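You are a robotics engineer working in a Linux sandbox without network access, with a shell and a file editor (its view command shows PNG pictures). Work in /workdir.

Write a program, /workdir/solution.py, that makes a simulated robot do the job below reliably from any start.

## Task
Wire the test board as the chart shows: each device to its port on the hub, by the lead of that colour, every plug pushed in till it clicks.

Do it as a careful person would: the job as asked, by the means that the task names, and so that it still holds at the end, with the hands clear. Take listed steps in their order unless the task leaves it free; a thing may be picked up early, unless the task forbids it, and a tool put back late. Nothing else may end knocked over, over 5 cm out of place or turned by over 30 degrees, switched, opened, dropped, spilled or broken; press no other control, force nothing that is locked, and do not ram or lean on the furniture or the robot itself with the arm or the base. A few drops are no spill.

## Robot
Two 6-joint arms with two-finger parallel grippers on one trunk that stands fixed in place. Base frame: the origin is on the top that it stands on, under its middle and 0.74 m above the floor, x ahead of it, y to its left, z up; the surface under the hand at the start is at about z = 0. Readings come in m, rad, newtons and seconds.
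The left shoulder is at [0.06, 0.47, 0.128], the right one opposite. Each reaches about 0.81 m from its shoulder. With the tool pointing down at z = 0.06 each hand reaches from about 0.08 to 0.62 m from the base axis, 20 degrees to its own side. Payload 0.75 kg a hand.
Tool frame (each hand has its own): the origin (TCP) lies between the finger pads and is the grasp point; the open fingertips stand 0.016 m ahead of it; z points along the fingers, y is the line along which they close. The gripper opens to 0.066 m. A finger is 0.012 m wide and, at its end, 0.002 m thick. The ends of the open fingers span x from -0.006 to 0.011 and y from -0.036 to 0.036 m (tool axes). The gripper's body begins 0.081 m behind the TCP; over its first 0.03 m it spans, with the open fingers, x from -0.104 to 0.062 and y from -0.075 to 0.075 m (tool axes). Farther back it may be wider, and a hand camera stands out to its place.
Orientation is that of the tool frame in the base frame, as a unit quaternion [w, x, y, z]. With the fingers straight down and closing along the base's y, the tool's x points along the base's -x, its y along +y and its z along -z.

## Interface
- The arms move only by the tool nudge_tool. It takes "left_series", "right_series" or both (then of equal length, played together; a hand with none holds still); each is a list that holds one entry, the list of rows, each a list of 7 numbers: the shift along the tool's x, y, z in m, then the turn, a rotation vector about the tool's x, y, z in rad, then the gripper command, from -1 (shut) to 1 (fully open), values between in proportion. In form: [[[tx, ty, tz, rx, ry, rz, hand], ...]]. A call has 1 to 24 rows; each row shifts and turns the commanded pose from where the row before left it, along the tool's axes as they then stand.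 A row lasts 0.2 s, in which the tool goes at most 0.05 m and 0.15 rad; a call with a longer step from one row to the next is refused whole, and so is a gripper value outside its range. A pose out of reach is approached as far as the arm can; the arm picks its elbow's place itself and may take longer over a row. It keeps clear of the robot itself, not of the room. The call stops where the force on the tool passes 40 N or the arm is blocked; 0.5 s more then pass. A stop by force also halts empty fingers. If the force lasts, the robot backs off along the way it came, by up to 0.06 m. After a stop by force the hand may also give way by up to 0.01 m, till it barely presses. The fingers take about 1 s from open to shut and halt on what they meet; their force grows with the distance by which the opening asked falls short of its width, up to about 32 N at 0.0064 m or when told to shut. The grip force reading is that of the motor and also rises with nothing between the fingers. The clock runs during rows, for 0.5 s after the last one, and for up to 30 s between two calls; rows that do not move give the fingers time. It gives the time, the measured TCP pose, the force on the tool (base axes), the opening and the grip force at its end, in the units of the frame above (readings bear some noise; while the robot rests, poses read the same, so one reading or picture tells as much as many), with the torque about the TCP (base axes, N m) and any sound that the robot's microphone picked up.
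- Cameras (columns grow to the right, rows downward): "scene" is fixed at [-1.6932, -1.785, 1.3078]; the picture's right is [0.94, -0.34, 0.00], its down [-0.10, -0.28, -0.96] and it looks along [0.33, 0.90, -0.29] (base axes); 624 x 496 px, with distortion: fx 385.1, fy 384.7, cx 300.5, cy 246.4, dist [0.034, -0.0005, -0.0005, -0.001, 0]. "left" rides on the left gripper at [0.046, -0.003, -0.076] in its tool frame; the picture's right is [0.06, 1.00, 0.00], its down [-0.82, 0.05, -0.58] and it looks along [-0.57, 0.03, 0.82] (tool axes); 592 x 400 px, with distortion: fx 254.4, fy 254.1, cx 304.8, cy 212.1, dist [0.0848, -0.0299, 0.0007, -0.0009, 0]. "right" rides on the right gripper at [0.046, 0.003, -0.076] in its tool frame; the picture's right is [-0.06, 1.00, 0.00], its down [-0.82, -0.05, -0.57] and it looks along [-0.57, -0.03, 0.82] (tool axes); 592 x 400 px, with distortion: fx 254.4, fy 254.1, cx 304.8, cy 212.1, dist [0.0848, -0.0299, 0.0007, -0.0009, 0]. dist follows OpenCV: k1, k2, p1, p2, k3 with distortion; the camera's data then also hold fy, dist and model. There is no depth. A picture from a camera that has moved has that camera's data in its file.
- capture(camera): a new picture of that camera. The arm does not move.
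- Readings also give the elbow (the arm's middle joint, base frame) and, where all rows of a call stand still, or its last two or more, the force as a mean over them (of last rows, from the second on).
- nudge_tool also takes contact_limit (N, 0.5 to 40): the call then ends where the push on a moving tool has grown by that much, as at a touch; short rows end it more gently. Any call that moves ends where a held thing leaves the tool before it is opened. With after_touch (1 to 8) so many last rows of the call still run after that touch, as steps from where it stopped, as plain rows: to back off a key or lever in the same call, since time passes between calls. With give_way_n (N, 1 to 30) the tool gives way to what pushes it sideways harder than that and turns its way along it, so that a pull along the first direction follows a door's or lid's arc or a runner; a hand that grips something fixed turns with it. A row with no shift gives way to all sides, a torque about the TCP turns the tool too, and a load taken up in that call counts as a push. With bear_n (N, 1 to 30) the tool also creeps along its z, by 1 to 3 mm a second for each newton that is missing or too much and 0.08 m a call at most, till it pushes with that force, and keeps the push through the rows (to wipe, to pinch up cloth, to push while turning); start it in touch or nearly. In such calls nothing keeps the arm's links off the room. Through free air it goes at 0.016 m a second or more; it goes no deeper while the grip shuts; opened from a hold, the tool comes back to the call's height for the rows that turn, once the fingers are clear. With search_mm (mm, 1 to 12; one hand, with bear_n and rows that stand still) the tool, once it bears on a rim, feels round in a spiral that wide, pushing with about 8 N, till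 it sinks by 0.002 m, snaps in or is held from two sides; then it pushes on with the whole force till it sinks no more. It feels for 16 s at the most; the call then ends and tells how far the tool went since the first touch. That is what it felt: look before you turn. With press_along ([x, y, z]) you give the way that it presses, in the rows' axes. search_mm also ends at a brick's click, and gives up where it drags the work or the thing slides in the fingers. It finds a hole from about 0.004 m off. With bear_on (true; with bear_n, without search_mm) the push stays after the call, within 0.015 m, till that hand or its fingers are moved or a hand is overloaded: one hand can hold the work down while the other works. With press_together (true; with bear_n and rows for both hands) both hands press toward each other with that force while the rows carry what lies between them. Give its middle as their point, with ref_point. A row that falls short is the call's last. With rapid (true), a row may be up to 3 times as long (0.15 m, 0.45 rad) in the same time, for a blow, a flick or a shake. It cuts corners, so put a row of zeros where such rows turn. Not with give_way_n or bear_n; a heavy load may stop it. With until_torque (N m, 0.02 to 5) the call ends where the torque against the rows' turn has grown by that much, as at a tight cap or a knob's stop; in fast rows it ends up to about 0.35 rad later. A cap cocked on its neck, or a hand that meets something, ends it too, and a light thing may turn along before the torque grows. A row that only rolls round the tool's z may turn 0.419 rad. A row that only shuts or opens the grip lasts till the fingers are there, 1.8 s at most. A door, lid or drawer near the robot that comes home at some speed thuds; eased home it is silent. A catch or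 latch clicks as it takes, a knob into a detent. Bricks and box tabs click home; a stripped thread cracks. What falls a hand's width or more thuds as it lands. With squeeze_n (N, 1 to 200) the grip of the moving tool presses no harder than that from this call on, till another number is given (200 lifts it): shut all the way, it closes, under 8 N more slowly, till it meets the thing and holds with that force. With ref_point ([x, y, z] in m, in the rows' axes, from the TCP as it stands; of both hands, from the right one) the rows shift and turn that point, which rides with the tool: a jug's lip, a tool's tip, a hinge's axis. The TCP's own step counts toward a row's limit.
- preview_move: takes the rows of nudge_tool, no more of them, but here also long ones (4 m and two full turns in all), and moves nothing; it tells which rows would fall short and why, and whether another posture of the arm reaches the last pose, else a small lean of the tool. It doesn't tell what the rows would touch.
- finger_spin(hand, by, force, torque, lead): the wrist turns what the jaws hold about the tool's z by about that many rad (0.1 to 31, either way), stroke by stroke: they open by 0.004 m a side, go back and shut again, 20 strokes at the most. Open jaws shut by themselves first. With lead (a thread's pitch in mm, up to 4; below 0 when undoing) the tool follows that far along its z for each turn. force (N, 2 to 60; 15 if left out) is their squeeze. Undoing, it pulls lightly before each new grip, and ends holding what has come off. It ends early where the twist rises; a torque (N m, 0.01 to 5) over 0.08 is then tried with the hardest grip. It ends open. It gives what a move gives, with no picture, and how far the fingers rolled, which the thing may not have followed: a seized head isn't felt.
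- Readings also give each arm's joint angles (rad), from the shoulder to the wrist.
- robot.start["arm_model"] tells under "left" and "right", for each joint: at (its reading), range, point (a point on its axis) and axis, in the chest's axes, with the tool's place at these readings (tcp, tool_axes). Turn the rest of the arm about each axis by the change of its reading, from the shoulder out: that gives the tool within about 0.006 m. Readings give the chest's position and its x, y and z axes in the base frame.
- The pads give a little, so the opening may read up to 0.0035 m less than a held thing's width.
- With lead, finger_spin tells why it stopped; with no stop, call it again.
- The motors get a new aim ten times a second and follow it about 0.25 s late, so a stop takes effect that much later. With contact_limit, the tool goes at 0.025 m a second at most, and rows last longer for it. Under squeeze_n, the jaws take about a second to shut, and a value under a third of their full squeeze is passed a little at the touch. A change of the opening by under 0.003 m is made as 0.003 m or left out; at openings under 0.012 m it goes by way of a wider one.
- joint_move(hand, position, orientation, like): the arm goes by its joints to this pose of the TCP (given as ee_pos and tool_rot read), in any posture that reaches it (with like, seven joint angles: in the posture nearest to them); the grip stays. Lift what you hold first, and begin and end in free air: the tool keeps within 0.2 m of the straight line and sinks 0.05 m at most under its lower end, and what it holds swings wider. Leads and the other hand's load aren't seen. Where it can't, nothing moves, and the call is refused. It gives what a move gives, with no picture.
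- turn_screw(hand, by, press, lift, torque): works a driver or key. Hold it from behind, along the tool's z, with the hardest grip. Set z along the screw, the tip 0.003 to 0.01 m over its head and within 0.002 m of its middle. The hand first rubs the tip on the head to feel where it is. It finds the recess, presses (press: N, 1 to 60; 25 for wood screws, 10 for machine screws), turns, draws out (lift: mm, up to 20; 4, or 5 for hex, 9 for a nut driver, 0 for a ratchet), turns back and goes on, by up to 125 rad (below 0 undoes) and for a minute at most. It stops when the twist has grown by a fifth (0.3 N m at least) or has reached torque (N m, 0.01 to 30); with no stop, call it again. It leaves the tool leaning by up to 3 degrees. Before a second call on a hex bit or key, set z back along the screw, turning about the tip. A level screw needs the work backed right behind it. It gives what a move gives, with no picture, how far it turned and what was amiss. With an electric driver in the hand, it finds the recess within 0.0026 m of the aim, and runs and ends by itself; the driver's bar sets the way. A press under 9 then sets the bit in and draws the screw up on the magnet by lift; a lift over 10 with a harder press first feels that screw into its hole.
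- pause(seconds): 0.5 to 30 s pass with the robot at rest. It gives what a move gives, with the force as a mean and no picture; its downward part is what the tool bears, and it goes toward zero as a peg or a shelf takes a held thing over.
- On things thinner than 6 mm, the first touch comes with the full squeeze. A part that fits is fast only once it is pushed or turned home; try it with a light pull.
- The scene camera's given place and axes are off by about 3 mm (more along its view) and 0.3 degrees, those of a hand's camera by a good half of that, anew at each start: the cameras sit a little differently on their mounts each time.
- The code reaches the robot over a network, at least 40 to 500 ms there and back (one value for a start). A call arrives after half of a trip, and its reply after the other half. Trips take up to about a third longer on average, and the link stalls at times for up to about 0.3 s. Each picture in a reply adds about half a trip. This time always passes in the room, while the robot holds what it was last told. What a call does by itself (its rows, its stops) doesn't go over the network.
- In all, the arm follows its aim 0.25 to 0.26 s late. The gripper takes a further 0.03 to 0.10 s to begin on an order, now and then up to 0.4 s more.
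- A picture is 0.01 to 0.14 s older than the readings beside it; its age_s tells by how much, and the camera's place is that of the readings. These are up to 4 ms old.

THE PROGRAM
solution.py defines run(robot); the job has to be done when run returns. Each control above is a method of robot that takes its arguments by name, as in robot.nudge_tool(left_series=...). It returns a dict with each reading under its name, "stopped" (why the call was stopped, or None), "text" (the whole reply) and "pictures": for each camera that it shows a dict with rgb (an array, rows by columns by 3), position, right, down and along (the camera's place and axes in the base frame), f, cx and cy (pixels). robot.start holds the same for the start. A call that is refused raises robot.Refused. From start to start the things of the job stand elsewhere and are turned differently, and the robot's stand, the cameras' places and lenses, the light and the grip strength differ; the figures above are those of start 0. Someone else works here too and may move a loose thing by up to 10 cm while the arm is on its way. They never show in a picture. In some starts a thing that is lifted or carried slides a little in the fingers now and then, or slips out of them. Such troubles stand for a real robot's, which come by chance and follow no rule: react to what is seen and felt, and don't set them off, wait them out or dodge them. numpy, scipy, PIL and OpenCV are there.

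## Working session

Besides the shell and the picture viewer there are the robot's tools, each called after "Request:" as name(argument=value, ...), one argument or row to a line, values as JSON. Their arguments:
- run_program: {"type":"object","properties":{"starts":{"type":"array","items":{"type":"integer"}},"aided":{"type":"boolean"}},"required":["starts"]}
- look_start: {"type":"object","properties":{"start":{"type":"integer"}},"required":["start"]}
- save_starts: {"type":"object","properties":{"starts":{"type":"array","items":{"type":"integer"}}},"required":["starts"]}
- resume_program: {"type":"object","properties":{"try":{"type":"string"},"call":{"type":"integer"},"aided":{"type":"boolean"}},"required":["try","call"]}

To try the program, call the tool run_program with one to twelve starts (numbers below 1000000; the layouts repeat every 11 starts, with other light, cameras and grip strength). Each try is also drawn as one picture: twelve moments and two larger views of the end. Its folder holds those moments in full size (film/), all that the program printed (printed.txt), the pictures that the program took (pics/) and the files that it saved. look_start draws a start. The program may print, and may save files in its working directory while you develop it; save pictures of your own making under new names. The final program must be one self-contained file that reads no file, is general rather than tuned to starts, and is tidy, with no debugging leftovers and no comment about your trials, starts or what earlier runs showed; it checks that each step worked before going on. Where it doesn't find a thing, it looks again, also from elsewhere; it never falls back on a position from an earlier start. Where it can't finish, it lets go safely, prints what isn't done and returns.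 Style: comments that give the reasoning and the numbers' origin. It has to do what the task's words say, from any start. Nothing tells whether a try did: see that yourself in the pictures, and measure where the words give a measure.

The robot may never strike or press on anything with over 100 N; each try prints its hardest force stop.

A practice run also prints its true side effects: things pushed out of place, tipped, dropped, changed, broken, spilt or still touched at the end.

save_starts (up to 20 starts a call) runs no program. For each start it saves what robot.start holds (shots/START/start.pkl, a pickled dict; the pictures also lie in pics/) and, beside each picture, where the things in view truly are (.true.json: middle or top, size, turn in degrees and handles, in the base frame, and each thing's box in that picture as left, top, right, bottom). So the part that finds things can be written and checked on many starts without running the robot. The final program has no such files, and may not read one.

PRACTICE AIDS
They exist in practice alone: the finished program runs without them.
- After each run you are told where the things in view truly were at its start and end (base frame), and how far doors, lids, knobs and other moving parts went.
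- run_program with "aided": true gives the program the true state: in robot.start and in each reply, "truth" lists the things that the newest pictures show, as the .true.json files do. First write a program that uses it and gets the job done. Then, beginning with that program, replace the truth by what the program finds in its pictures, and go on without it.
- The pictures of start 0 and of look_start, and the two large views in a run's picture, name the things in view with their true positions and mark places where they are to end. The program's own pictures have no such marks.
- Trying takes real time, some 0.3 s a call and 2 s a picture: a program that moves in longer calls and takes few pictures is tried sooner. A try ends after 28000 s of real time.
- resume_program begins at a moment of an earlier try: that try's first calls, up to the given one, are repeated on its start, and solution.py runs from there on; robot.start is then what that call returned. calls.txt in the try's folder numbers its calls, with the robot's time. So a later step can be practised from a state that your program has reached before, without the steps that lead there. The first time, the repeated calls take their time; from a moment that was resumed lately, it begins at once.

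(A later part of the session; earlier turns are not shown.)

```bash
cd /workdir && sed -n 1,420p job.py
```

```text
from core import *  # DBG

# --------------------------------------------------- Moving an arm ---------------------------------------------------

# Each joint's stiffness in N m/rad (its torque against the angle by which it trails its aim), and the angle that its
# friction leaves it short.
STIFFNESS = np.array([70.0, 200.0, 240.0, 60.0, 100.0, 60.0])
PLAY = np.array([4, 7, 7, 2, 2, 3]) * 1e-3
# If the tool trails its aim by much more than this, the robot takes the arm for blocked and stops.
LONGEST_LAG, LARGEST_TWIST = 0.064, 6.5 * DEG
# Angles of the elbow's bend: nearly straight, where it can't be steered well, and far enough from that to push well.
LEAST_BEND, EASY_BEND = 0.25, 0.8
OPEN = 0.066  # the fingers' full opening
TRAVEL_Z = 0.11  # at this height of the TCP the fingertips pass over all leads and the 66 mm high boxes
HOVER = 0.068  # from this far back the camera sees a lying plug between the fingers, which are still above the leads


class Stopped(Exception):
    """A step ended early: the arm met something, what it held has left the fingers, or a check failed."""


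class Missing(Stopped):
    """A plug is nowhere to be seen, or out of reach."""


class Arm:
    """One arm with its camera. Its targets are true tool poses in the board's frame, unless said otherwise."""

    def __init__(self, robot, hand):
        self.robot, self.hand, start = robot, hand, robot.start
        self.side = 1 if hand == "left" else -1
        self.kinematics = Kinematics(start["arm_model"][hand], pose(start["chest position"]))
        self.mount = inverse(read_pose(start, hand)) @ Picture(start["pictures"][hand]).reading
        self.calibration = Calibration(self.kinematics, self.mount)
        self.grip, self.heard = 1.0, ""
        self.bias = np.zeros(6)  # added to every aim of the joints, against their sag
        self.parked = self.cornered = False
        self.read(start)
        self.aim = self.q  # the joint angles that were last commanded

    def read(self, reply):
        # The pose is given more finely than the joint angles, so these only serve to start from.
        angles = np.array(reply[self.hand + "_joint angles"])[Kinematics.JOINTS]
        self.q = self.kinematics.solve(read_pose(reply, self.hand), angles)
        self.gap = reply[self.hand + "_finger_gap"]
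        self.heard += " " + str(reply.get("heard", ""))
        self.force = np.array(reply[self.hand + "_ft_force"])  # DBG

    @property
    def tool(self):
        return self.calibration.tool(self.q)

    @property
    def shut(self):
        return self.grip < -0.9

    def unwound(self, q):
        """An empty hand may turn the long way round to keep its wrist in range. A held lead would be twisted."""
        return q if self.shut else np.r_[q[:5], (q[5] + np.pi) % (2 * np.pi) - np.pi]

    def joints_for(self, target, q):
        return self.unwound(self.calibration.joints_for(target, q))

    def rows_through(self, poses):
        return [[*difference(inverse(a) @ b, np.eye(4)).tolist(), self.grip] for a, b in zip(poses, poses[1:])]

    def rows_to(self, aim, speed):
        """Rows for a straight move from the last aim to these joint angles, which become the new aim."""
        if abs(aim[5] - self.aim[5]) > 2.5:  # near half a turn, the shorter way might be the wrong one for the wrist
            return self.rows_to((aim + self.aim) / 2, speed) + self.rows_to(aim, speed)
        begin, self.aim = self.kinematics.forward(self.aim), aim
        change = difference(self.kinematics.forward(aim), begin)
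        # Easing in and out makes the longest row 1.57 times the mean one, still within the 0.05 m and 0.15 rad allowed.
        count = int(max(np.linalg.norm(change[:3]) / 0.03, np.linalg.norm(change[3:]) / 0.09) / speed) + 1
        shares = (1 - np.cos(np.pi * np.arange(count + 1) / count)) / 2
        way = [pose(begin[:3, 3] + s * change[:3], rotvec(s * change[3:]) @ begin[:3, :3]) for s in shares]
        return self.rows_through(way)

    def send(self, rows, rest=1, **options):
        """Plays the rows, 24 to a call, and then some still ones for the soft arm to come to rest."""
        rows, self.parked = rows + [[0.0] * 6 + [self.grip]] * rest, False
        for first in range(0, len(rows), 24):
            try:
                reply = self.robot.nudge_tool(**{self.hand + "_series": [rows[first:first + 24]]}, **options)
            except self.robot.Refused as refusal:
                self.aim = self.q
                raise Stopped(str(refusal))
            self.read(reply)
            LOG.append(dict(kind="move", hand=self.hand, command=self.kinematics.forward(self.aim), tool=self.tool, reply={k: v for k, v in reply.items() if k != "pictures"}))  # DBG
            if "heard" in reply: note("HEARD", reply["heard"])  # DBG
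            if reply["stopped"] or "out of reach" in reply["text"]:
                note("STOPPED", reply["stopped"], where(self.tool)[:3])  # DBG
                # After a stop the robot's commanded pose is the measured one.
                self.aim, self.bias, self.cornered = self.q, np.zeros(6), not reply["stopped"]
                raise Stopped(reply["stopped"] or "the arm can't get there")

    def bend(self, target):
        """The elbow's bend with the tool at this pose; below zero if the arm can't get there."""
        q = self.joints_for(target, self.q)
        low, high = self.kinematics.range.T
        error = difference(self.calibration.tool(q), target)
        return q[2] if np.abs(error).max() < MM and np.all((q > low + 0.03) & (q < high - 0.03)) else -1.0

    def from_shoulder(self, point):
        """The level distance of a point from the arm's upright first axis."""
        return np.linalg.norm((self.calibration.to_base(point) - self.kinematics.points[0])[:2])

    def accepts(self, way):
        """Asks the robot whether it can go through these poses of its own frame."""
        reply = self.robot.preview_move(**{self.hand + "_series": [self.rows_through(way)]})
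        return "every row is in reach" in reply["text"]

    def reaches(self, target):
        """Whether the arm gets to this pose without coming too near the trunk or its own shoulder."""
        if self.bend(target) < LEAST_BEND:
            return False
        q = self.joints_for(target, self.q)
        aim = self.kinematics.forward(q)
        # By preview_move, a low hand meets the trunk when its rear is within 0.065 m of the base axis. On the far
        # side the forearm has to pass the trunk too. The true arm may be 0.025 m nearer than it reads.
        rear = apply(aim, [0, 0, -0.15])
        if aim[2, 3] < 0.13 and np.hypot(rear[0], max(self.side * rear[1], 0)) < 0.09:
            return False
        # Near the shoulder much depends on how the hand is turned. Between the distances that are always and never
        # free, the robot is asked, for a way in from outside and with some millimetres to spare.
        inward = (self.kinematics.points[0] - apply(aim, [0, 0, -0.06])) * [1, 1, 0]
        distance = np.linalg.norm(inward)
        if distance > 0.215 or distance < (0.15 if aim[2, 3] < 0.05 else 0.1):
            return distance > 0.215
        way = [self.kinematics.forward(self.aim)]
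        if abs(q[5] - self.aim[5]) > 2.5:
            way.append(self.kinematics.forward((self.aim + q) / 2))
        way.append(pose(-0.1 * inward / distance + [0, 0, 0.15]) @ aim)
        way.append(pose(5 * MM * inward / distance - [0, 0, 3 * MM]) @ aim)
        return self.accepts(way)

    def can_visit(self, target):
        """Whether the hand can also come and go along its fingers."""
        return self.reaches(target) and self.reaches(target @ pose([0, 0, -HOVER]))

    def give(self, target):
        """The angles by which the joints give way for a newton along each of the board's axes, and the hardest push.

        Aiming the joints that much farther makes the soft arm push straight. Aiming the tool farther along x would
        not, as the arm is much softer in some directions than in others.
        """
        tool, J = self.kinematics.forward(self.joints_for(target, self.q) + self.calibration.state[6:12], True)
        forces = target[:3, :3] @ tool[:3, :3].T
        angles = np.c_[forces, np.cross(tool[:3, 2] * 13 * MM, forces)] @ J / STIFFNESS  # the plug is 13 mm ahead
        shift, twist = np.split(J @ angles[0], 2)
        return angles, min(LONGEST_LAG / np.linalg.norm(shift), LARGEST_TWIST / np.linalg.norm(twist))

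    def go(self, *targets, speed=0.9, extra=0.0, learn=False, **options):
        """Goes through these poses, with `extra` added to the joints' aim. Gives the error that is left at the end."""
        rows, before, q = [], self.q, self.q
        for target in targets:
            goal = self.joints_for(target, q)
            aim = goal + self.bias + extra + PLAY * np.clip((goal - q) / 0.003, -1, 1)  # on in the way that it turns
            rows, q = rows + self.rows_to(aim, speed), goal
        self.send(rows, **options)
        # More than 0.012 rad short is a touch, not sag. A joint that friction held tells nothing of its sag.
        self.short, self.stuck = np.clip(q - self.q, -0.012, 0.012), np.abs(self.q - before) < 0.001
        if learn:
            self.bias += 0.5 * self.short * ~self.stuck
        error = difference(self.tool, targets[-1])
        if np.abs(error[:3]).max() > 0.01: note("   off", show(error), self.force, "at", where(targets[-1])[:3])  # DBG
        return error

    def go_roughly(self, target):
        """Goes to a pose of the robot's own frame."""
        self.send(self.rows_to(self.unwound(self.kinematics.solve(target, self.q)), 0.9))

    def settle(self, target, tolerance, moves, axes=(0, 1, 2)):
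        """Corrects till the error along these axes is within the tolerance. Joints that stick are urged on."""
        urge = np.zeros(6)
        for _ in range(moves):
            error = self.go(target, speed=0.3, extra=urge, learn=True)
            if np.linalg.norm(error[list(axes)]) < tolerance and np.linalg.norm(error[:3]) < 3 * MM:
                break
            urge = (urge + 0.6 * self.short) * self.stuck
        note("   settled", _, show(error), self.force)  # DBG
        return error

    def set_opening(self, gap):
        """The fingers go to this opening during the next move."""
        self.grip = float(np.clip(2 * gap / OPEN - 1, -1, 1))

    def move_fingers(self, gap):
        self.set_opening(gap)
        self.send([], rest=2)

    def travel(self, target):
        """Goes up and comes down along the fingers, so that they don't sweep through the leads."""
        here, path = self.tool, []
        level = max(TRAVEL_Z, min(here[2, 3], target[2, 3]))
        if here[2, 3] < level - 5 * MM:
            path.append(here @ pose([0, 0, -(level - here[2, 3]) / abs(here[2, 2])]))
        if target[2, 3] < level - 5 * MM:
            path.append(target @ pose([0, 0, -(level - target[2, 3]) / abs(target[2, 2])]))
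        return self.go(*path, target)

    def work_free(self):
        """Leaves the edge of the arm's range by the first short way up that the robot accepts."""
        here, self.cornered = self.kinematics.forward(self.aim), False
        for x, y, z in ((0.02, 0, 0.09), (0, 0, 0.09), (0, 0.05, 0.06), (0, -0.05, 0.06), (-0.05, 0, 0.05)):
            if self.accepts([here, pose([x, y, z]) @ here]):
                return self.go_roughly(pose([x, y, z]) @ here)

    def park(self):
        """Goes up and out to its own side, clear of the work and of the other arm."""
        if not self.parked:
            if self.tool[2, 3] < TRAVEL_Z:
                self.travel(self.tool @ pose([0, 0, -0.09]))
            self.go_roughly(hand_down([0.24, 0.36 * self.side, 0.25]))
            self.parked = True

    def capture(self):
        reply = self.robot.capture(camera=self.hand)
        picture = Picture(reply["pictures"][self.hand])
        picture.mask_fingers(self.mount, self.gap)
        self.q = self.kinematics.solve(picture.reading @ inverse(self.mount), self.q)
        picture.pose = self.calibration.camera(self.q)
        LOG.append(dict(kind="look", hand=self.hand, tag="", pic=reply["pictures"][self.hand], q=self.q, gap=self.gap, pose=picture.pose, tool=self.tool, truth=reply.get("truth")))  # DBG
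        return picture

    def sight_board(self):
        """Takes a picture and starts the calibration afresh from it. Gives the number of sockets that bear it out."""
        picture = self.capture()
        board, camera = guess_board(picture)
        self.calibration.reset(board)
        sockets = self.calibration.update(picture, self.q, guess=camera)
        note("board", self.hand, len(sockets), where(board))  # DBG
        return len(sockets)

    def find_board(self):
        """Looks ahead from one place after another, all higher than the board, and then confirms it from close by."""
        for x, y, z, lean in ((0.19, 0.16, 0.2, 28), (0.2, 0.12, 0.22, 16), (0.28, 0.16, 0.2, 38),
                              (0.15, 0.2, 0.25, 26), (0.36, 0.12, 0.22, 30)):
            self.go_roughly(hand_down([x, y * self.side, z], lean * DEG))
            if self.sight_board() >= 5:  # as many sockets of three shapes don't line up by chance
                self.go(hand_down([-0.11, 0.14 * self.side, 0.14], 40 * DEG))
                if self.sight_board() >= 6:
                    return
        raise Stopped("the board was not found")


# --------------------------------------------------- Ways to grip ---------------------------------------------------

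def hand_points(gap):
    """Points on the tapering fingers, on the front of the gripper's body and on the camera, in the tool frame."""
    finger = [(x, side * (gap / 2 + y), z) for side in (-1, 1) for z in np.arange(-40, 17, 4) * MM
              for x in np.linspace(-6 * MM + (z - 16 * MM) * 0.06, 10 * MM - (z - 16 * MM) * 0.2, 4)
              for y in np.linspace(0, 2 * MM - (z - 16 * MM) * 0.34, 3)]
    body = [(x, y, -81 * MM) for x in np.linspace(-0.104, 0.062, 9) for y in np.linspace(-0.075, 0.075, 9)]
    camera = [(x, y, -60 * MM) for x in (0.03, 0.066) for y in (-0.022, 0, 0.022)]
    return np.array(finger + body + camera)


def finger_columns(gap):
    """The space that the fingers and the gap between them pass through on their way down, in the tool frame."""
    half = gap / 2 / MM + 2
    return columns(np.arange(-8, 13, 2.5), np.linspace(-half, half, 15), np.arange(16, -56, -4))


def holds_plug(gap):
    """The pads give, so a plug's 15 mm read as about 14. A wider reading means that it is askew or not alone."""
    return 0.012 < gap < 0.0155


class Grasp:
    """A way to take a plug: the hand's lean, the place along the plug, the opening, and the turn and roll against it.

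    A grip serves for plugging in if it holds the body squarely and leans toward the nose, which keeps the gripper off
    the board. The best leans by 12 degrees and holds the middle. All others only fetch a plug out of a tight place.
    """

    def __init__(self, lean, along, gap, turn=0, roll=0):
        self.lean, self.turn, self.roll = lean * DEG, turn * DEG, roll * DEG
        self.along, self.gap = along * MM, gap * MM
        self.for_plugging = turn == roll == 0 and lean > 0 and along > -10
        self.cost = abs(lean - 12) / 25 + abs(along + 1) / 20 + 0.3 * (gap < 28)
        if not self.for_plugging:
            self.cost += 2 + 2 * abs(np.sin(self.turn)) + 0.5 * (abs(turn) > 90) + abs(roll) / 12

    def like(self, other):
        return (abs(self.lean - other.lean) < 10 * DEG and abs(self.along - other.along) < 5 * MM
                and (self.turn, self.roll) == (other.turn, other.roll))

    def pose(self, plug, raised=0.0):
        """The tool's pose: the fingertips reach 4.5 mm below the plug's middle, but stay 2.5 mm above the table."""
        point = apply(plug, [self.along, 0, 0])
        tip_z = max(point[2] - 4.5 * MM, 2.5 * MM) + raised * (self.along > -10 * MM and not self.roll)
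        turned = rotvec([0, 0, heading(plug) + self.turn]) @ rotvec([self.roll, 0, 0])
        hand = pose(rotation=turned) @ hand_down([0, 0, 0], self.lean)
        lowest = apply(hand, [(x * MM, y * self.gap / 2, 16 * MM) for x in (-6, 9) for y in (-1, 1)])[:, 2].min()
        pads = apply(hand, [1.5 * MM, 0, 11 * MM])  # the part of the pads that meets a lying plug
        return pose([point[0] - pads[0], point[1] - pads[1], tip_z - lowest]) @ hand


# Square on the body, the boot (-19 mm) or the lead, with 3 or 6.5 mm to spare on each side.
GRASPS = [Grasp(lean, along, gap) for lean in (-20, -8, 4, 12, 20, 28, 36)
          for along in (2, -1, -5, -9, -19, -32, -45) for gap in (21, 28)]
# Askew or back to front, where the wrist's range or the shoulder forbids a square grip.
GRASPS += [Grasp(lean, along, 28 if turn == 180 else 38, turn)
           for lean in (-20, -8, 12, 28) for along in (0, -9, -19, -32) for turn in (25, -25, 180, 155, -155)]
# Tilted sideways, away from the shoulder or from a lead above the plug.
GRASPS += [Grasp(lean, along, 24, 0, roll)
           for lean in (-20, -8, 4, 16) for along in (5, -3) for roll in (12, -12, 22, -22)]


# ------------------------------------------------------ The job ------------------------------------------------------

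CARRY_Z = 0.075  # a carried plug passes 20 mm above those that are in
CLEAR_X = -0.075  # their boots end at x = -38 mm, and a carried plug's nose is 26 mm ahead of its middle
CRAMPED = 0.23  # nearer than this to a shoulder's axis, the choice of grips shrinks
TOW_LENGTH = 0.40  # a lead is about 0.42 m long, so from this far off it begins to draw its other plug
# Where to aim, by the number of misses at a socket. If the same aim fails thrice, its error is not by chance.
DITHER = np.array([(0, 0, 0), (0, 0, 0), (0, 0, 0), (0, 0, 1.2), (0, 1.2, 0), (0, -1.2, 0), (0, 0, -1.2)]) * MM


def socket_y(socket):
    return SOCKETS[socket][0]


def nose_length(socket):
    return NOSE[SOCKETS[socket][1]]


class Job:
    """What is known of the work, and the steps that do it. `held` is always a plug's pose in the tool frame."""

    def __init__(self, robot):
        self.arms = [Arm(robot, "left"), Arm(robot, "right")]
        self.wiring = {}  # colour: (device, port)
        self.loose = {colour: [] for colour in COLOURS}  # where plugs were last seen lying
        self.filled, self.seated = set(), set()  # sockets that ever had their plug, and those that have it now
        self.proud, self.pushed = {}, set()  # sockets whose plug stands out; those pushed again without a new click
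        self.misses, self.used_grasps = dict.fromkeys(SOCKETS, 0), []
        self.tows, self.dodges = dict.fromkeys(COLOURS, 0), dict.fromkeys(COLOURS, 0)
        # A plug in a heap shows little of its outline. So each failure to make one out lowers the proof asked for.
        self.leeway = dict.fromkeys(COLOURS, 0.0)

    def use(self, arm):
        """Only one arm works at a time, so the two can't meet."""
        for other in self.arms:
            if other is not arm:
                other.park()
        return arm

    def arms_for(self, y):
        """Both arms, the one whose shoulder is nearer to this place on the board first."""
        return self.arms[::1 if self.arms[0].calibration.to_base([0, y, 0])[1] > 0 else -1]

    def open_sockets(self, colour):
        return [socket for socket in self.wiring[colour] if socket not in self.seated]

    def in_bow(self, colour, point):
        """1 for a point that this lead loops round once it is wired, falling to 0 at 0.03 m outside."""
        # A wired lead stands 0.07 m out from its sockets, and its other 0.27 m make a bow between them.
        low, high = sorted(map(socket_y, self.wiring[colour]))
        depth = 0.07 + np.sqrt(max(0.135 ** 2 - (high - low) ** 2 / 4, 0))
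        return np.clip(min(point[1] - low, high - point[1], point[0] + depth) / 0.03 + 1, 0, 1)

    # Finding the plugs

    def look(self, arm, held=None, tag=""):
        """Takes a picture and refines the arm's calibration with it."""
        picture = arm.capture()
        before = picture.pose  # DBG
        rest = picture.without([seat(socket) for socket in self.seated] + ([] if held is None else [arm.tool @ held]))
        used = arm.calibration.update(rest, arm.q, self.seated)  # KEEPCALL
        picture.pose = rest.pose
        LOG[-1].update(tag=tag, pose=picture.pose, tool=arm.tool, seated=set(self.seated), used=used, held=held)  # DBG
        if np.abs(difference(picture.pose, before)[:3]).max() > MM or tag == "front": note("   look", tag, used, show(difference(picture.pose, before)))  # DBG
        return picture

    def note_plugs(self, picture, colours):
        """Brings the list of loose plugs up to date. An older sighting stands unless the picture disproves it."""
        picture = picture.without([seat(socket) for socket in self.seated])
        for colour in filter(self.open_sockets, colours):
            found, count = find_plugs(picture, colour, self.leeway[colour]), len(self.open_sockets(colour))
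            if len(found) == 1 < count:  # the two plugs of a lead may touch and make one patch
                found += find_plugs(picture.without([found[0][0]]), colour)
            new = [plug for plug, _ in sorted(found, key=lambda pair: -pair[1])]
            kept = [plug for plug in self.loose[colour]
                    if not absent(picture, colour, plug) and not any(same(plug, other) for other in new)]
            self.loose[colour] = (new + kept)[:count]
            if found: note("   seen", colour, *[f"{where(p)[[0, 1, 2, 3, 5]]} {s:.2f}" for p, s in found])  # DBG

    def forget(self, colour, plug):
        self.loose[colour] = [other for other in self.loose[colour] if not same(other, plug)]

    def view(self, arm, x, y, height, tag="view"):
        """A picture of this place from that height, or None if this arm can't take it."""
        targets = []
        for lean in np.array([5, -10, 18, -25, 30, -38]) * DEG:
            # The part of the picture that the open fingers leave free lies 11 degrees off their direction.
            eye = np.array([x - height * np.tan(lean + 11 * DEG), y, height])
            hand = hand_down([0, 0, 0], lean)
            targets.append(pose(eye - apply(hand, arm.mount[:3, 3])) @ hand)
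        targets.sort(key=lambda target: -min(arm.bend(target), EASY_BEND))
        target = next((target for target in targets if target[0, 3] < 0.03 and arm.reaches(target)), None)
        if target is None:
            return None
        self.use(arm).set_opening(OPEN)
        arm.travel(target)
        picture = self.look(arm, tag=tag)
        self.note_plugs(picture, self.wiring)
        return picture

    def survey(self, arm, colours):
        """Looks over the arm's side of the table, from the board backward, till the plugs of these leads are found."""
        for x, y in ((-0.07, 0.1), (-0.07, 0.33), (-0.19, 0.33), (-0.19, 0.1), (-0.31, 0.1), (-0.31, 0.3),
                     (-0.12, 0.48)):
            if any(len(self.loose[colour]) < len(self.open_sockets(colour)) for colour in colours):
                self.view(arm, x, y * arm.side, 0.25)

    def room(self, plug):
        return min(arm.from_shoulder(plug[:3, 3]) for arm in self.arms)
```

```bash
cd /workdir && sed -n 420,902p job.py | head -c 29000
```

```text
    def arm_for(self, plug, arms):
        """The first of these arms that can grip this plug at all."""
        return next((arm for arm in arms if any(self.possible(arm, grasp, plug) for grasp in GRASPS)), None)

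    def choose(self, colour):
        """The plug of this lead to go next, and its socket."""
        sockets = sorted(self.open_sockets(colour), key=socket_y)
        plugs = sorted(self.loose[colour], key=lambda plug: plug[1, 3])
        if not plugs:
            self.leeway[colour] += 0.2
            raise Missing("no loose plug found")
        if len(plugs) == 1 or len(sockets) == 1:
            return min(itertools.product(plugs, sockets), key=lambda pair: abs(pair[0][1, 3] - socket_y(pair[1])))
        # The right plug goes to the right socket, so that the lead doesn't cross itself. The stiff lead takes its
        # other plug along, so the plug with the shorter way outward goes first. If that way leads inward, it would
        # end above its fellow. Then the fellow goes first, whose long way also draws it off from a shoulder. A short
        # way shoves the other plug sideways instead, so one near a shoulder goes before it can get out of reach.
        spreads = np.array([plugs[0][1, 3] - socket_y(sockets[0]), socket_y(sockets[1]) - plugs[1][1, 3]])
        first = int(np.argmin(spreads))
        if spreads[first] < -0.02:
            first = 1 - first
        elif min(map(self.room, plugs)) < CRAMPED:
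            first = int(np.argmin([self.room(plug) for plug in plugs]))
        if not self.arm_for(plugs[first], self.arms):
            first = 1 - first
        return plugs[first], sockets[first]

    def locate(self, colour):
        """The next plug, its socket and a new picture from right above that plug, which may have been moved."""
        for turn in range(4):
            for arm in self.arms_for(socket_y(self.wiring[colour][0])):
                if turn == 0 or not self.loose[colour]:
                    self.survey(arm, [colour])
            before, socket = self.choose(colour)
            x, y = before[:2, 3]
            arms = self.arms_for(socket_y(socket) if abs(y - socket_y(socket)) < 0.1 else y)  # spares a change of arms
            picture = next(filter(None, (self.view(arm, min(x, -0.04), y, 0.22) for arm in arms)), None)
            if picture and self.loose[colour]:
                plug, socket = self.choose(colour)
                if np.linalg.norm(plug[:3, 3] - before[:3, 3]) < 0.02:
                    return plug, socket, [picture]
        return *self.choose(colour), []

    # Picking up and laying down

    def clearance(self, target, gap, plug):
        """How near the hand comes to the board and the plugs in it, on the last 50 mm of its way to this pose."""
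        middles = [seat(s)[:3, 3] for s in self.seated if np.linalg.norm(seat(s)[:3, 3] - plug[:3, 3]) > 0.015]
        boxes = OBSTACLES + [(middle - [0.024, 0.0075, 0.007], middle + [0.014, 0.0075, 0.007]) for middle in middles]
        points = np.concatenate([apply(target, hand_points(gap) - [0, 0, back]) for back in (0, 0.015, 0.03, 0.05)])
        return min(np.linalg.norm(points - np.clip(points, low, high), axis=1).min() for low, high in boxes)

    def possible(self, arm, grasp, plug):
        target = grasp.pose(plug)
        return self.clearance(target, grasp.gap, plug) > 3 * MM and arm.can_visit(target)

    def plan_grasp(self, arm, plug, clutter, grasps, socket):
        """The best grip, the share of the fingers' way that leads cross, and whether the grip serves for the socket."""
        bends = {lean: arm.bend(Grasp(lean / DEG, 0, 0).pose(seat(socket))) if socket else EASY_BEND
                 for lean in {grasp.lean for grasp in grasps}}

        def backward(grasp):
            """A hand that faces the robot is at the end of its wrist's range."""
            return np.cos(heading(plug) + grasp.turn) < -0.2

        def cost(share, grasp):
            """Having to lay the plug down and grip it anew costs 2, as much as leads across 8 % of the way."""
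            stretch = np.interp(bends[grasp.lean], [LEAST_BEND, 0.3, EASY_BEND], [3.5, 2, 0]) * grasp.for_plugging
            repeats = sum(grasp.like(other) for place, other in self.used_grasps if same(place, plug))
            return 25 * share + grasp.cost + stretch + 3 * backward(grasp) + 2 * repeats

        rated = [(clutter.share(apply(grasp.pose(plug), finger_columns(grasp.gap))), grasp) for grasp in grasps]
        for share, grasp in sorted(rated, key=lambda pair: cost(*pair)):
            if self.possible(arm, grasp, plug):
                if clutter.views: note("plan" if grasp.for_plugging else "plan rescue", arm.hand, np.r_[grasp.lean / DEG, grasp.along / MM, grasp.turn / DEG, grasp.gap / MM, grasp.roll / DEG], "clutter", round(share, 2), "plain", round(rated[[g.cost for g in grasps].index(0)][0], 2), "bend", round(bends[grasp.lean], 2))  # DBG
                return grasp, share, grasp.for_plugging and bends[grasp.lean] > 0.28 and not backward(grasp)
        raise Stopped("no way to grip the plug")

    def find_again(self, pictures, colour, plug):
        """The plug's pose in the last, close picture. If someone has moved it meanwhile, the step begins again."""
        picture, spread = pictures[-1].without_leads(colour), SEEN_PROPPED
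        if plug[2, 3] < 9 * MM and plug[2, 2] > np.cos(4 * DEG):  # near enough to flat on the table
            plug, spread = pose([*plug[:2, 3], BODY[2] / 2], rotvec([0, 0, heading(plug)])), SEEN_LYING
        fits = [fit_plug(picture, colour, plug, spread, picture.pose)]
        if fits[0][1] < 0.55:  # it may lie on another plug, higher up on the first picture's line of sight
            sight = pictures[0].pose[:3, 3] - plug[:3, 3]
            fits += [fit_plug(picture, colour, pose(sight * rise / sight[2]) @ plug, PROPPED, picture.pose)
                     for rise in (BODY[2] / 2, BODY[2])]
        near, share = max(fits, key=lambda fit: fit[1])
        note("   again", show(difference(near, plug)), [round(f[1], 2) for f in fits])  # DBG
        if share + self.leeway[colour] > 0.55:
            return near
        self.forget(colour, plug)
        self.note_plugs(pictures[-1], [colour])
        self.leeway[colour] += 0.05
        raise Stopped("the plug is no longer where it was")

    def pick(self, arm, colour, plug, pictures, grasps, socket):
        """Grips the plug. Gives its pose in the hand, whether the grip serves for the socket, and the leads around."""
        # The close picture is the second one that tells the leads' height, so the grip is planned again after it.
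        # A hand that then has to turn looks once more, as its errors change with the posture.
        grasp, _, _ = self.plan_grasp(arm, plug, Clutter(colour, plug, []), grasps, socket)
        for _ in range(2):
            arm.set_opening(grasp.gap)
            arm.travel(grasp.pose(plug) @ pose([0, 0, -HOVER]))
            pictures = pictures + [self.look(arm, tag="hover")]
            plug = self.find_again(pictures, colour, plug)
            clutter = Clutter(colour, plug, pictures)
            hovered, (grasp, share, fit) = grasp, self.plan_grasp(arm, plug, clutter, grasps, socket)
            if grasp.turn == hovered.turn:
                break
        target = grasp.pose(plug, 3 * MM * (share > 0.02))  # fingertips that stay higher pinch no lead on the table
        self.used_grasps.append((plug, grasp))
        if grasp is not hovered:
            arm.set_opening(grasp.gap)
            arm.go(target @ pose([0, 0, -HOVER]), speed=0.6)
        # The fingers are centred while their tips are still just above the plug.
        arm.settle(target @ pose([0, 0, -0.016]), (grasp.gap - BODY[1]) / 3, 3, axes=(0, 1))
        if np.linalg.norm(arm.settle(target, 1.5 * MM, 3)[:3]) > 4 * MM:
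            raise Stopped("the fingers did not get down beside the plug")
        arm.move_fingers(0)
        if 0.0155 < arm.gap and fit:  # a lead beside the plug is caught too: grip again above it
            note("pinched", arm.gap)  # DBG
            arm.move_fingers(grasp.gap)
            arm.settle(grasp.pose(plug, 5 * MM), 1.5 * MM, 3)
            arm.move_fingers(0)
        held = inverse(arm.tool) @ plug
        note("grip", arm.gap, where(held))  # DBG
        self.forget(colour, plug)
        if arm.gap < 1.5 * MM:
            raise Stopped("the fingers closed on nothing")
        self.leeway[colour] = 0.0
        if not (fit and holds_plug(arm.gap)):
            return held, False, clutter
        # The flat pads have centred the plug and turned it parallel to them.
        axis = held[:3, 0] * [1, 0, 1] / np.linalg.norm(held[::2, 0])
        return pose(held[:3, 3] * [1, 0, 1], np.c_[axis, [0, 1, 0], np.cross(axis, [0, 1, 0])]), True, clutter

    def way_up(self, arm, held, clutter):
        """Poses that draw a lying plug back from under any lead or plug, and then lift it."""
        plug = arm.tool @ held

        def above(back):
            space = columns(np.arange(-8, 29, 2.5) - back, np.arange(-8, 9, 2), np.arange(8, 70, 4))
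            return clutter.share(apply(plug, space))

        backs = sorted((0, 15, 30, 45, 60), key=lambda back: above(back) + back / 1000)
        back = next(back for back in backs if back == 0 or arm.reaches(plug @ pose([-back * MM, 0, 0]) @ inverse(held)))
        note("   back", back, [round(above(b), 2) for b in (0, 15, 30, 45, 60)])  # DBG
        x, y, z = apply(plug, [-back * MM, 0, 0])
        path = [(x, y, z + 3 * MM)] if back else []
        path += [(CLEAR_X, y, z + 5 * MM)] if x > CLEAR_X else []
        return [pose(place, plug[:3, :3]) for place in path + [(min(x, CLEAR_X), y, CARRY_Z)]]

    def put_down(self, arm, colour, socket, held, clutter, path, hooked=False):
        """Takes the held plug along this path, and lays it on a free spot, as near as can be facing its socket.

        If another lead is hooked between the fingers, the plug stays low and goes only a short way, best to the
        outside of that lead's bow. The stiff lead springs back once the fingers have gone.
        """
        plug = path[-1]
        turn = 0 if hooked else np.clip(-heading(plug), -90 * DEG, 90 * DEG)  # its stiff lead springs back from more
        ends = [seat(s)[:3, 3] for s in self.wiring[colour] if s in self.seated]
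        ends += [other[:3, 3] for other in self.loose[colour]]
        others = [other[:3, 3] for plugs in self.loose.values() for other in plugs]
        wired = [other for other in self.wiring if not self.open_sockets(other)]

        def cost(place):
            """Worst are leads in the way of the next grip, and a spread of over 0.2 m, where the lead pulls back."""
            crowd = clutter.share(place + columns(np.arange(-18, 29, 3), np.arange(-20, 21, 3), np.arange(-6, 60, 4)))
            stretch = sum(max(np.linalg.norm(place - end) - 0.2, 0) for end in ends)
            near = sum(np.linalg.norm(place - other) < 0.045 for other in others)
            near += sum(np.linalg.norm(place - tried[:3, 3]) < 0.02 for tried, _ in self.used_grasps) / 4
            way = np.linalg.norm((place - plug[:3, 3])[:2])
            detour = 4 * way + 2 * abs(place[1] - socket_y(socket))
            if hooked:
                detour = 15 * way + sum(self.in_bow(other, place) for other in wired)
            return 10 * crowd + 30 * stretch + near + detour

        places = [np.array([x, plug[1, 3] + y, BODY[2] / 2])
                  for x in np.arange(-0.09, -0.22, -0.02) for y in np.arange(-0.2, 0.21, 0.02)]
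        spots = [(rating + (1 - share) * abs(turn), pose(place, rotvec([0, 0, share * turn]) @ plug[:3, :3]))
                 for place, rating in zip(places, map(cost, places)) for share in (1, 0.6, 0.3, 0)]
        spots.sort(key=lambda pair: pair[0])
        spot = next((spot for _, spot in spots if arm.can_visit(spot @ inverse(held))), None)
        if spot is None:
            raise Stopped("no place to lay the plug down")
        # It is let go when the plug or a fingertip, whichever is lower, is 1.5 mm above the table.
        above = pose([0, 0, (plug[2, 3] if hooked else CARRY_Z) - spot[2, 3]]) @ spot
        lowest = np.r_[apply(above @ inverse(held), hand_points(arm.gap)), apply(above, PLUG_PARTS[0])][:, 2].min()
        note("put down", spot[:3, 3] / MM, round(cost(spot[:3, 3]), 2), "hooked" * hooked)  # DBG
        path = path + [above, pose([0, 0, 0.012 - lowest]) @ above]
        arm.go(*[p @ inverse(held) for p in path], speed=0.6, learn=True)
        arm.go(pose([0, 0, 1.5 * MM - lowest]) @ above @ inverse(held), speed=0.3)
        self.loose[colour].append(pose(spot[:3, 3], rotvec([0, 0, heading(above)])))
        arm.move_fingers(0.028)

    def tow(self, arm, colour, socket, held, clutter, stuck):
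        """Draws the lead's other plug out of a place where no hand can grip it, and lays the held one down again."""
        path = self.way_up(arm, held, clutter)
        path.append(pose([0, 0, TRAVEL_Z - CARRY_Z]) @ path[-1])
        headed = lambda angle: rotvec([0, 0, angle - heading(path[-1])]) @ path[-1][:3, :3]
        # The pull goes toward the middle of the table and a little ahead, away from the shoulder; each time farther.
        inward, length = -np.sign(stuck[1, 3]), TOW_LENGTH + 0.04 * self.tows[colour]
        x = np.clip(stuck[0, 3] + 0.08, -0.2, -0.1)
        ends = [pose([x, stuck[1, 3] + inward * share * length, TRAVEL_Z], headed(angle))
                for share in (1, 0.9, 0.8) for angle in (inward * 60 * DEG, inward * 30 * DEG, heading(path[-1]))]
        end = next((end for end in ends if arm.reaches(end @ inverse(held))), path[-1])
        self.tows[colour] += 1
        self.loose[colour] = []
        note("tow", where(stuck), where(end))  # DBG
        arm.go(*[p @ inverse(held) for p in path + [end]], speed=0.4)
        self.look(arm, held, tag="towed")  # DBG
        backs = [pose([x, stuck[1, 3] + inward * 0.2, TRAVEL_Z], rotation) for rotation in (headed(0), end[:3, :3])]
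        back = next((back for back in backs if arm.reaches(back @ inverse(held))), end)
        self.put_down(arm, colour, socket, held, clutter, [back])

    # Plugging in

    def fit_held(self, arm, picture, colour, socket, held):
        """Measures the plug in the fingers. Gives its pose and whether that is sure enough to plug it in."""
        picture.clear = np.ones_like(picture.clear)  # the plug is seen against the fingers
        camera = arm.calibration.camera_on_tool()
        near, share = fit_plug(picture, colour, held, HELD, camera, darker=0.6)
        # It has slid if a pose far from the expected one fits clearly better. One picture doesn't give such a pose
        # closely enough, so it is gripped anew. A lead across it can feign a slide, hence more proof after each miss.
        fits = [fit_plug(picture, colour, held @ pose([x * MM, 0, 0]), SLID, camera, (12, 6, 3, 2), 0.6)
                for x in (0, -7, -13, 5)]
        far, far_share = max(fits, key=lambda fit: fit[1])
        moved = np.linalg.norm(difference(far, held) * [1, 0, 1, 0, 0.03, 0]) > 4 * MM  # the nose is 0.03 m ahead
        slid = moved and far_share > max(share + min(0.15 + 0.1 * self.misses[socket], 0.3), 0.8)
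        note("   held", show(difference(near, held)), round(share, 2), show(difference(far, held)), round(far_share, 2), "SLID" * int(slid))  # DBG
        if BIAS: near = near @ step_pose(BIAS.pop(0))  # DBG
        # A plug that is hard to see is gripped anew once, and then trusted to be where the grip put it.
        return (far, False) if slid else (near, share > 0.4 or self.misses[socket] % 2 == 1)

    def enter(self, arm, socket, held, aim):
        """Brings the nose 2 mm into the mouth of the socket, whose lead-in forgives about 2 mm."""
        nose, grip = nose_length(socket), inverse(held)
        correction = np.array([0, 0, 0.4 * MM])  # the arm sags a little in the last step
        for turn in range(3):
            if turn:
                arm.go(aim @ seat(socket, nose + 13 * MM) @ grip, speed=0.3)
            # All steps go the same way, so that the joints' friction stays on one side.
            arm.go(aim @ seat(socket, nose + 8 * MM) @ grip, speed=0.3, learn=True)
            arm.settle(aim @ seat(socket, nose + 2 * MM) @ grip, 0.8 * MM, 4, axes=(1, 2))
            arm.go(pose(correction) @ aim @ seat(socket, nose - 2 * MM) @ grip, speed=0.1)
            off = difference(arm.tool @ held, aim @ seat(socket))[:3] * [0, 1, 1]
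            if abs(off[1]) < 1.2 * MM and abs(off[2]) < 0.8 * MM:
                break
            correction -= 0.6 * np.clip(off, -2 * MM, 2 * MM)
            note("   again from", off / MM)  # DBG

    def press_home(self, arm, socket, held, aim):
        """Pushes harder and harder till the click is heard. Tells whether it was."""
        nose, grip, arm.heard, steer = nose_length(socket), inverse(held), "", np.zeros(3)
        angles, most = arm.give(seat(socket) @ grip)
        off = lambda: difference(arm.tool @ held, seat(socket))[:3]
        # Stages of (pushes in N, upward force in N, speed). The detent takes some 15 N, and the joints' friction
        # adds to that. A plug that has gone in askew and jams is freed by bearing down and up while pushing.
        ramp, hard = np.unique(np.minimum([7, 12, 17, 21], most)), min(most + 4, 24)
        stages = (ramp, 0, 0.12), ([hard], 0, 0.6), ([26], -7, 0.3), ([26], 9, 0.3), ([28], -3, 0.9)
        for pushes, lift, speed in stages:
            with suppress(Stopped):
                for push in pushes:
                    note("   push", round(push), show(difference(arm.tool @ held, seat(socket))), arm.force, round(most))  # DBG
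                    if nose + off()[0] > 3.5 * MM:  # this deep in, the socket guides the nose
                        target = pose([2 * MM, 0, 0]) @ arm.tool
                    else:
                        steer = np.clip(steer - 0.7 * (off() - aim[:3, 3]) * [0, 1, 1], -2 * MM, 2 * MM)
                        target = pose(steer) @ aim @ seat(socket, -off()[0] - 1.5 * MM) @ grip
                    arm.go(target, speed=speed, extra=[push, 0, lift] @ angles)
                    if "snap" in arm.heard:
                        break
                note("   pushed", show(difference(arm.tool @ held, seat(socket))), arm.force)  # DBG
                arm.go(arm.tool, speed=0.25)  # takes the push off, or the hand would leap when it opens
            note("   eased", show(difference(arm.tool @ held, seat(socket))), arm.force)  # DBG
            # More force is no use if the nose stands on the rim or beside the socket, or the grip has changed.
            missed = nose + off()[0] < 2.5 * MM or abs(off()[1]) > 2.5 * MM or not holds_plug(arm.gap)
            if "snap" in arm.heard or missed:
                break
        return "snap" in arm.heard

    def leave_in(self, arm, socket):
        """Opens no wider than the 34 mm from socket to socket, and draws up and a little away from the board."""
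        self.filled.add(socket)
        self.seated.add(socket)
        arm.move_fingers(0.034)
        arm.go(arm.tool @ pose([0.004, 0, -HOVER]), speed=0.6)

    def plug_in(self, arm, colour, socket, held, clutter):
        """Carries the plug to its socket and puts it in. If that fails twice, it is laid down for a new grip."""
        front = seat(socket, nose_length(socket) + 0.018)  # from here the camera sees the socket over the nose
        over = pose([front[0, 3], front[1, 3], CARRY_Z])
        arm.go(*[p @ inverse(held) for p in self.way_up(arm, held, clutter) + [over, front]], speed=0.6)
        for _ in range(2):
            held, in_place = self.fit_held(arm, self.look(arm, held, tag="front"), colour, socket, held)
            if not (in_place and holds_plug(arm.gap)):
                self.misses[socket] += 1
                break
            aim = pose(DITHER[self.misses[socket] % len(DITHER)])
            self.enter(arm, socket, held, aim)
            if self.press_home(arm, socket, held, aim):
                return self.leave_in(arm, socket)
            self.misses[socket] += 1
            self.look(arm, held, tag="failed")  # DBG
            try:
                arm.go(front @ inverse(held), speed=0.3, contact_limit=30)
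            except Stopped:  # it holds fast, so it is in; the inspection will tell how far
                return self.leave_in(arm, socket)
        self.put_down(arm, colour, socket, held, clutter, [pose(over[:3, 3], (arm.tool @ held)[:3, :3])])

    def connect_one(self, colour):
        """Puts one plug of this lead in, or else moves it to where that can be done next time."""
        plug, socket, pictures = self.locate(colour)
        note("=====", colour, socket, where(plug), time.strftime("%X"))  # DBG
        if len(LOG) > 1100: raise SystemExit  # DBG
        arms = self.arms_for(socket_y(socket))
        arm = self.arm_for(plug, arms)
        if arm is None:
            raise Missing("no hand can grip the plug")
        stuck = [other for other in self.loose[colour] if other is not plug and not self.arm_for(other, arms)]
        own = arm is arms[0]  # the other arm only hands the plug over, by way of the table
        held, fit, clutter = self.pick(self.use(arm), colour, plug, pictures, GRASPS, socket if own else None)
        # A 5 mm lead that runs lengthwise between the fingers crosses an eighth to a quarter of their way.
        hooked = clutter.share(apply(arm.tool, finger_columns(0.021))) > 0.1
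        if stuck and self.tows[colour] < 3:
            self.tow(arm, colour, socket, held, clutter, stuck[0])
        elif hooked and self.dodges[colour] < 3:
            self.dodges[colour] += 1
            self.put_down(arm, colour, socket, held, clutter, [pose([0, 0, 0.012]) @ arm.tool @ held], hooked)
        elif fit and own:
            self.plug_in(arm, colour, socket, held, clutter)
        else:
            self.put_down(arm, colour, socket, held, clutter, self.way_up(arm, held, clutter))

    # Checking and mending

    def inspect(self):
        """Looks at every plug that was put in, from up to three places, as a lead may hide it from one.

        One that is gone counts as loose, one that stands out as proud. The limit is under half of the 4 mm at which
        the detent holds a plug that hasn't clicked; it is wider for one that a second push didn't move.
        """
        colours = {socket: colour for colour, sockets in self.wiring.items() for socket in sockets}
        unsure, faults = set(self.filled), {}
        for shift, height in ((0.03, 0.2), (-0.02, 0.22), (0.0, 0.19)):
            waiting = sorted(unsure, key=socket_y)
            while waiting:
                y = socket_y(waiting[0]) + shift
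                picture = self.view(self.arms_for(y)[0], -0.015, y, height, tag="inspect")
                for socket in [s for s in waiting if abs(socket_y(s) - y) < 0.055]:
                    waiting.remove(socket)
                    out = stands_out(picture, colours[socket], socket) if picture else None
                    if out is not None and out < (3 * MM if socket in self.pushed else 1.8 * MM):
                        unsure.remove(socket)
                        self.seated.add(socket)
                    elif out is not None:
                        faults[socket] = out, picture
        self.proud = {s: faults[s] for s in unsure if s in faults and faults[s][0] <= nose_length(s)}
        self.seated -= {s for s in unsure if s in faults and s not in self.proud}
        note("INSPECTED", {s: round(v[0] / MM, 1) for s, v in self.proud.items()}, "open", set(colours) - self.seated, "unsure", unsure)  # DBG

    def push_again(self, colour, socket):
        """Grips a proud plug where it is and pushes. If that twice brings no click, it is drawn out and put in anew."""
        out, picture = self.proud.pop(socket)
        note("===== again", colour, socket, out / MM)  # DBG
        arm = self.use(self.arms_for(socket_y(socket))[0])
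        grasps = [grasp for grasp in GRASPS if grasp.for_plugging]
        held, fit, clutter = self.pick(arm, colour, seat(socket, out), [picture], grasps, socket)
        if fit and not self.press_home(arm, socket, held, np.eye(4)):
            self.pushed ^= {socket}
            if socket not in self.pushed:
                self.seated.remove(socket)
                return self.plug_in(arm, colour, socket, held, clutter)
        self.leave_in(arm, socket)

    def let_go(self):
        """Gets both hands empty and free after a step that went wrong."""
        for arm in self.arms:
            tips = apply(arm.tool, [0, 0, 16 * MM])
            with suppress(Stopped):
                # A plug in mid air is lowered to the table first. One that is in its socket stays there.
                if arm.shut and arm.gap > 1.5 * MM and tips[2] > 0.012 and tips[0] < -0.024:
                    back = pose([min(CLEAR_X - tips[0], 0), 0, 0]) @ arm.tool
                    arm.go(back, pose([0, 0, 5 * MM - tips[2]]) @ back, speed=0.4)
            with suppress(Stopped):
                if arm.shut:
                    arm.move_fingers(0.028)
                if arm.cornered:
                    arm.work_free()

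    def attempt(self, step, *arguments):
        """Runs a step. Gives None if it worked, else the reason, with the hands emptied."""
        try:
            step(*arguments)
        except Stopped as reason:
            note("FAILED", arguments, reason)  # DBG
            FAILS.append(reason)  # DBG
            if len(FAILS) == CAP: raise SystemExit  # DBG
            self.let_go()
            return reason

    def insist(self, step, *arguments):
        return self.attempt(step, *arguments) and self.attempt(step, *arguments)

    # The whole

    def calibrate(self, arm):
        """Two more views in working postures, turned differently, tell the joints' offsets from the board's place."""
        self.use(arm).find_board()
        for x, y, z, lean, yaw in ((-0.1, 0.08, 0.08, 24, 15), (-0.09, 0.26, 0.1, 28, -15)):
            arm.go(hand_down([x, y * arm.side, z], lean * DEG, yaw * arm.side * DEG))
            self.look(arm, tag="calibrate")

    def find_wiring(self):
        """Reads the chart, from where the camera looks over the board at all of it; if need be from elsewhere."""
        for x, y, z, lean in ((-0.04, 0.06, 0.28, 54), (-0.1, 0.1, 0.26, 60), (-0.03, 0.0, 0.31, 49)):
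            for arm in self.arms[::-1]:
                target = hand_down([x, y * arm.side, z], lean * DEG)
                if arm.reaches(target):
                    self.use(arm).travel(target)
                    self.wiring = read_chart(arm.capture()) or {}
                    LOG[-1]["tag"] = "chart"  # DBG
                    if self.wiring:
                        return
        raise Stopped("the chart could not be read")

    def next_colour(self, colours):
        """The lead to wire next: leads already wired should loop over as few loose plugs as can be."""
        def covers(first, later):
            return sum(self.in_bow(first, plug[:3, 3]) for plug in self.loose[later])

        # A lead that needs towing sweeps the table, so it had better come late. Changes of arm only break ties.
        side = {colour: socket_y(self.wiring[colour][0]) > 0 for colour in colours}
        towed = {colour: any(self.room(plug) < 0.17 for plug in self.loose[colour]) for colour in colours}
        trouble = {pair: covers(*pair) + 0.5 * towed[pair[0]] for pair in itertools.permutations(colours, 2)}

        def cost(order):
            changes = sum(side[a] != side[b] for a, b in zip(order, order[1:]))
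            return sum(trouble[pair] for pair in itertools.combinations(order, 2)) + 0.01 * changes

        return min(itertools.permutations(colours), key=cost)[0]

    def wire(self):
        """Does the job. Gives a list of what is not done."""
        for step in ((self.calibrate, self.arms[0]), (self.calibrate, self.arms[1]), (self.find_wiring,)):
            trouble = self.insist(*step)
            if trouble:
                return [f"nothing is wired, as {trouble}"]
        note(self.wiring)  # DBG
        if TEST: TEST(self)  # DBG
        for arm in self.arms[::-1]:
            self.attempt(self.survey, arm, [c for c in self.wiring if socket_y(self.wiring[c][0]) * arm.side > 0])
        # The first round should do. Later ones take up what was missed, or was pulled out while others were wired.
        for _ in range(4):
            waiting = list(filter(self.open_sockets, self.wiring))
            while waiting:
                colour = self.next_colour(waiting)
                waiting.remove(colour)
                for _ in range(6):  # two plugs, each of which may need a tow, a hand-over or a new grip
                    if not self.open_sockets(colour) or isinstance(self.attempt(self.connect_one, colour), Missing):
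                        break
            for colour, sockets in self.wiring.items():
        
```

```bash
cd /workdir && sed -n 800,902p job.py
```

```text
        for arm in self.arms:
            tips = apply(arm.tool, [0, 0, 16 * MM])
            with suppress(Stopped):
                # A plug in mid air is lowered to the table first. One that is in its socket stays there.
                if arm.shut and arm.gap > 1.5 * MM and tips[2] > 0.012 and tips[0] < -0.024:
                    back = pose([min(CLEAR_X - tips[0], 0), 0, 0]) @ arm.tool
                    arm.go(back, pose([0, 0, 5 * MM - tips[2]]) @ back, speed=0.4)
            with suppress(Stopped):
                if arm.shut:
                    arm.move_fingers(0.028)
                if arm.cornered:
                    arm.work_free()

    def attempt(self, step, *arguments):
        """Runs a step. Gives None if it worked, else the reason, with the hands emptied."""
        try:
            step(*arguments)
        except Stopped as reason:
            note("FAILED", arguments, reason)  # DBG
            FAILS.append(reason)  # DBG
            if len(FAILS) == CAP: raise SystemExit  # DBG
            self.let_go()
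            return reason

    def insist(self, step, *arguments):
        return self.attempt(step, *arguments) and self.attempt(step, *arguments)

    # The whole

    def calibrate(self, arm):
        """Two more views in working postures, turned differently, tell the joints' offsets from the board's place."""
        self.use(arm).find_board()
        for x, y, z, lean, yaw in ((-0.1, 0.08, 0.08, 24, 15), (-0.09, 0.26, 0.1, 28, -15)):
            arm.go(hand_down([x, y * arm.side, z], lean * DEG, yaw * arm.side * DEG))
            self.look(arm, tag="calibrate")

    def find_wiring(self):
        """Reads the chart, from where the camera looks over the board at all of it; if need be from elsewhere."""
        for x, y, z, lean in ((-0.04, 0.06, 0.28, 54), (-0.1, 0.1, 0.26, 60), (-0.03, 0.0, 0.31, 49)):
            for arm in self.arms[::-1]:
                target = hand_down([x, y * arm.side, z], lean * DEG)
                if arm.reaches(target):
                    self.use(arm).travel(target)
                    self.wiring = read_chart(arm.capture()) or {}
                    LOG[-1]["tag"] = "chart"  # DBG
                    if self.wiring:
                        return
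        raise Stopped("the chart could not be read")

    def next_colour(self, colours):
        """The lead to wire next: leads already wired should loop over as few loose plugs as can be."""
        def covers(first, later):
            return sum(self.in_bow(first, plug[:3, 3]) for plug in self.loose[later])

        # A lead that needs towing sweeps the table, so it had better come late. Changes of arm only break ties.
        side = {colour: socket_y(self.wiring[colour][0]) > 0 for colour in colours}
        towed = {colour: any(self.room(plug) < 0.17 for plug in self.loose[colour]) for colour in colours}
        trouble = {pair: covers(*pair) + 0.5 * towed[pair[0]] for pair in itertools.permutations(colours, 2)}

        def cost(order):
            changes = sum(side[a] != side[b] for a, b in zip(order, order[1:]))
            return sum(trouble[pair] for pair in itertools.combinations(order, 2)) + 0.01 * changes

        return min(itertools.permutations(colours), key=cost)[0]

    def wire(self):
        """Does the job. Gives a list of what is not done."""
        for step in ((self.calibrate, self.arms[0]), (self.calibrate, self.arms[1]), (self.find_wiring,)):
            trouble = self.insist(*step)
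            if trouble:
                return [f"nothing is wired, as {trouble}"]
        note(self.wiring)  # DBG
        if TEST: TEST(self)  # DBG
        for arm in self.arms[::-1]:
            self.attempt(self.survey, arm, [c for c in self.wiring if socket_y(self.wiring[c][0]) * arm.side > 0])
        # The first round should do. Later ones take up what was missed, or was pulled out while others were wired.
        for _ in range(4):
            waiting = list(filter(self.open_sockets, self.wiring))
            while waiting:
                colour = self.next_colour(waiting)
                waiting.remove(colour)
                for _ in range(6):  # two plugs, each of which may need a tow, a hand-over or a new grip
                    if not self.open_sockets(colour) or isinstance(self.attempt(self.connect_one, colour), Missing):
                        break
            for colour, sockets in self.wiring.items():
                for socket in sockets:
                    if socket in self.proud:
                        self.attempt(self.push_again, colour, socket)
            self.attempt(self.inspect)
            if not self.proud and not any(map(self.open_sockets, self.wiring)):
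                break
        return [f"the {colour} lead is not home in socket {socket}" for colour, sockets in self.wiring.items()
                for socket in sockets if socket in self.proud or socket not in self.seated]


def run(robot):
    job = Job(robot)
    undone = job.wire()
    for arm in job.arms:
        if job.insist(arm.park):
            undone.append(f"the {arm.hand} hand is not back at rest")
    print("Not done: " + "; ".join(undone) if undone else "All leads are plugged in as the chart shows.")
TEST, FAILS, CAP, BIAS = None, [], 10, []  # DBG
```

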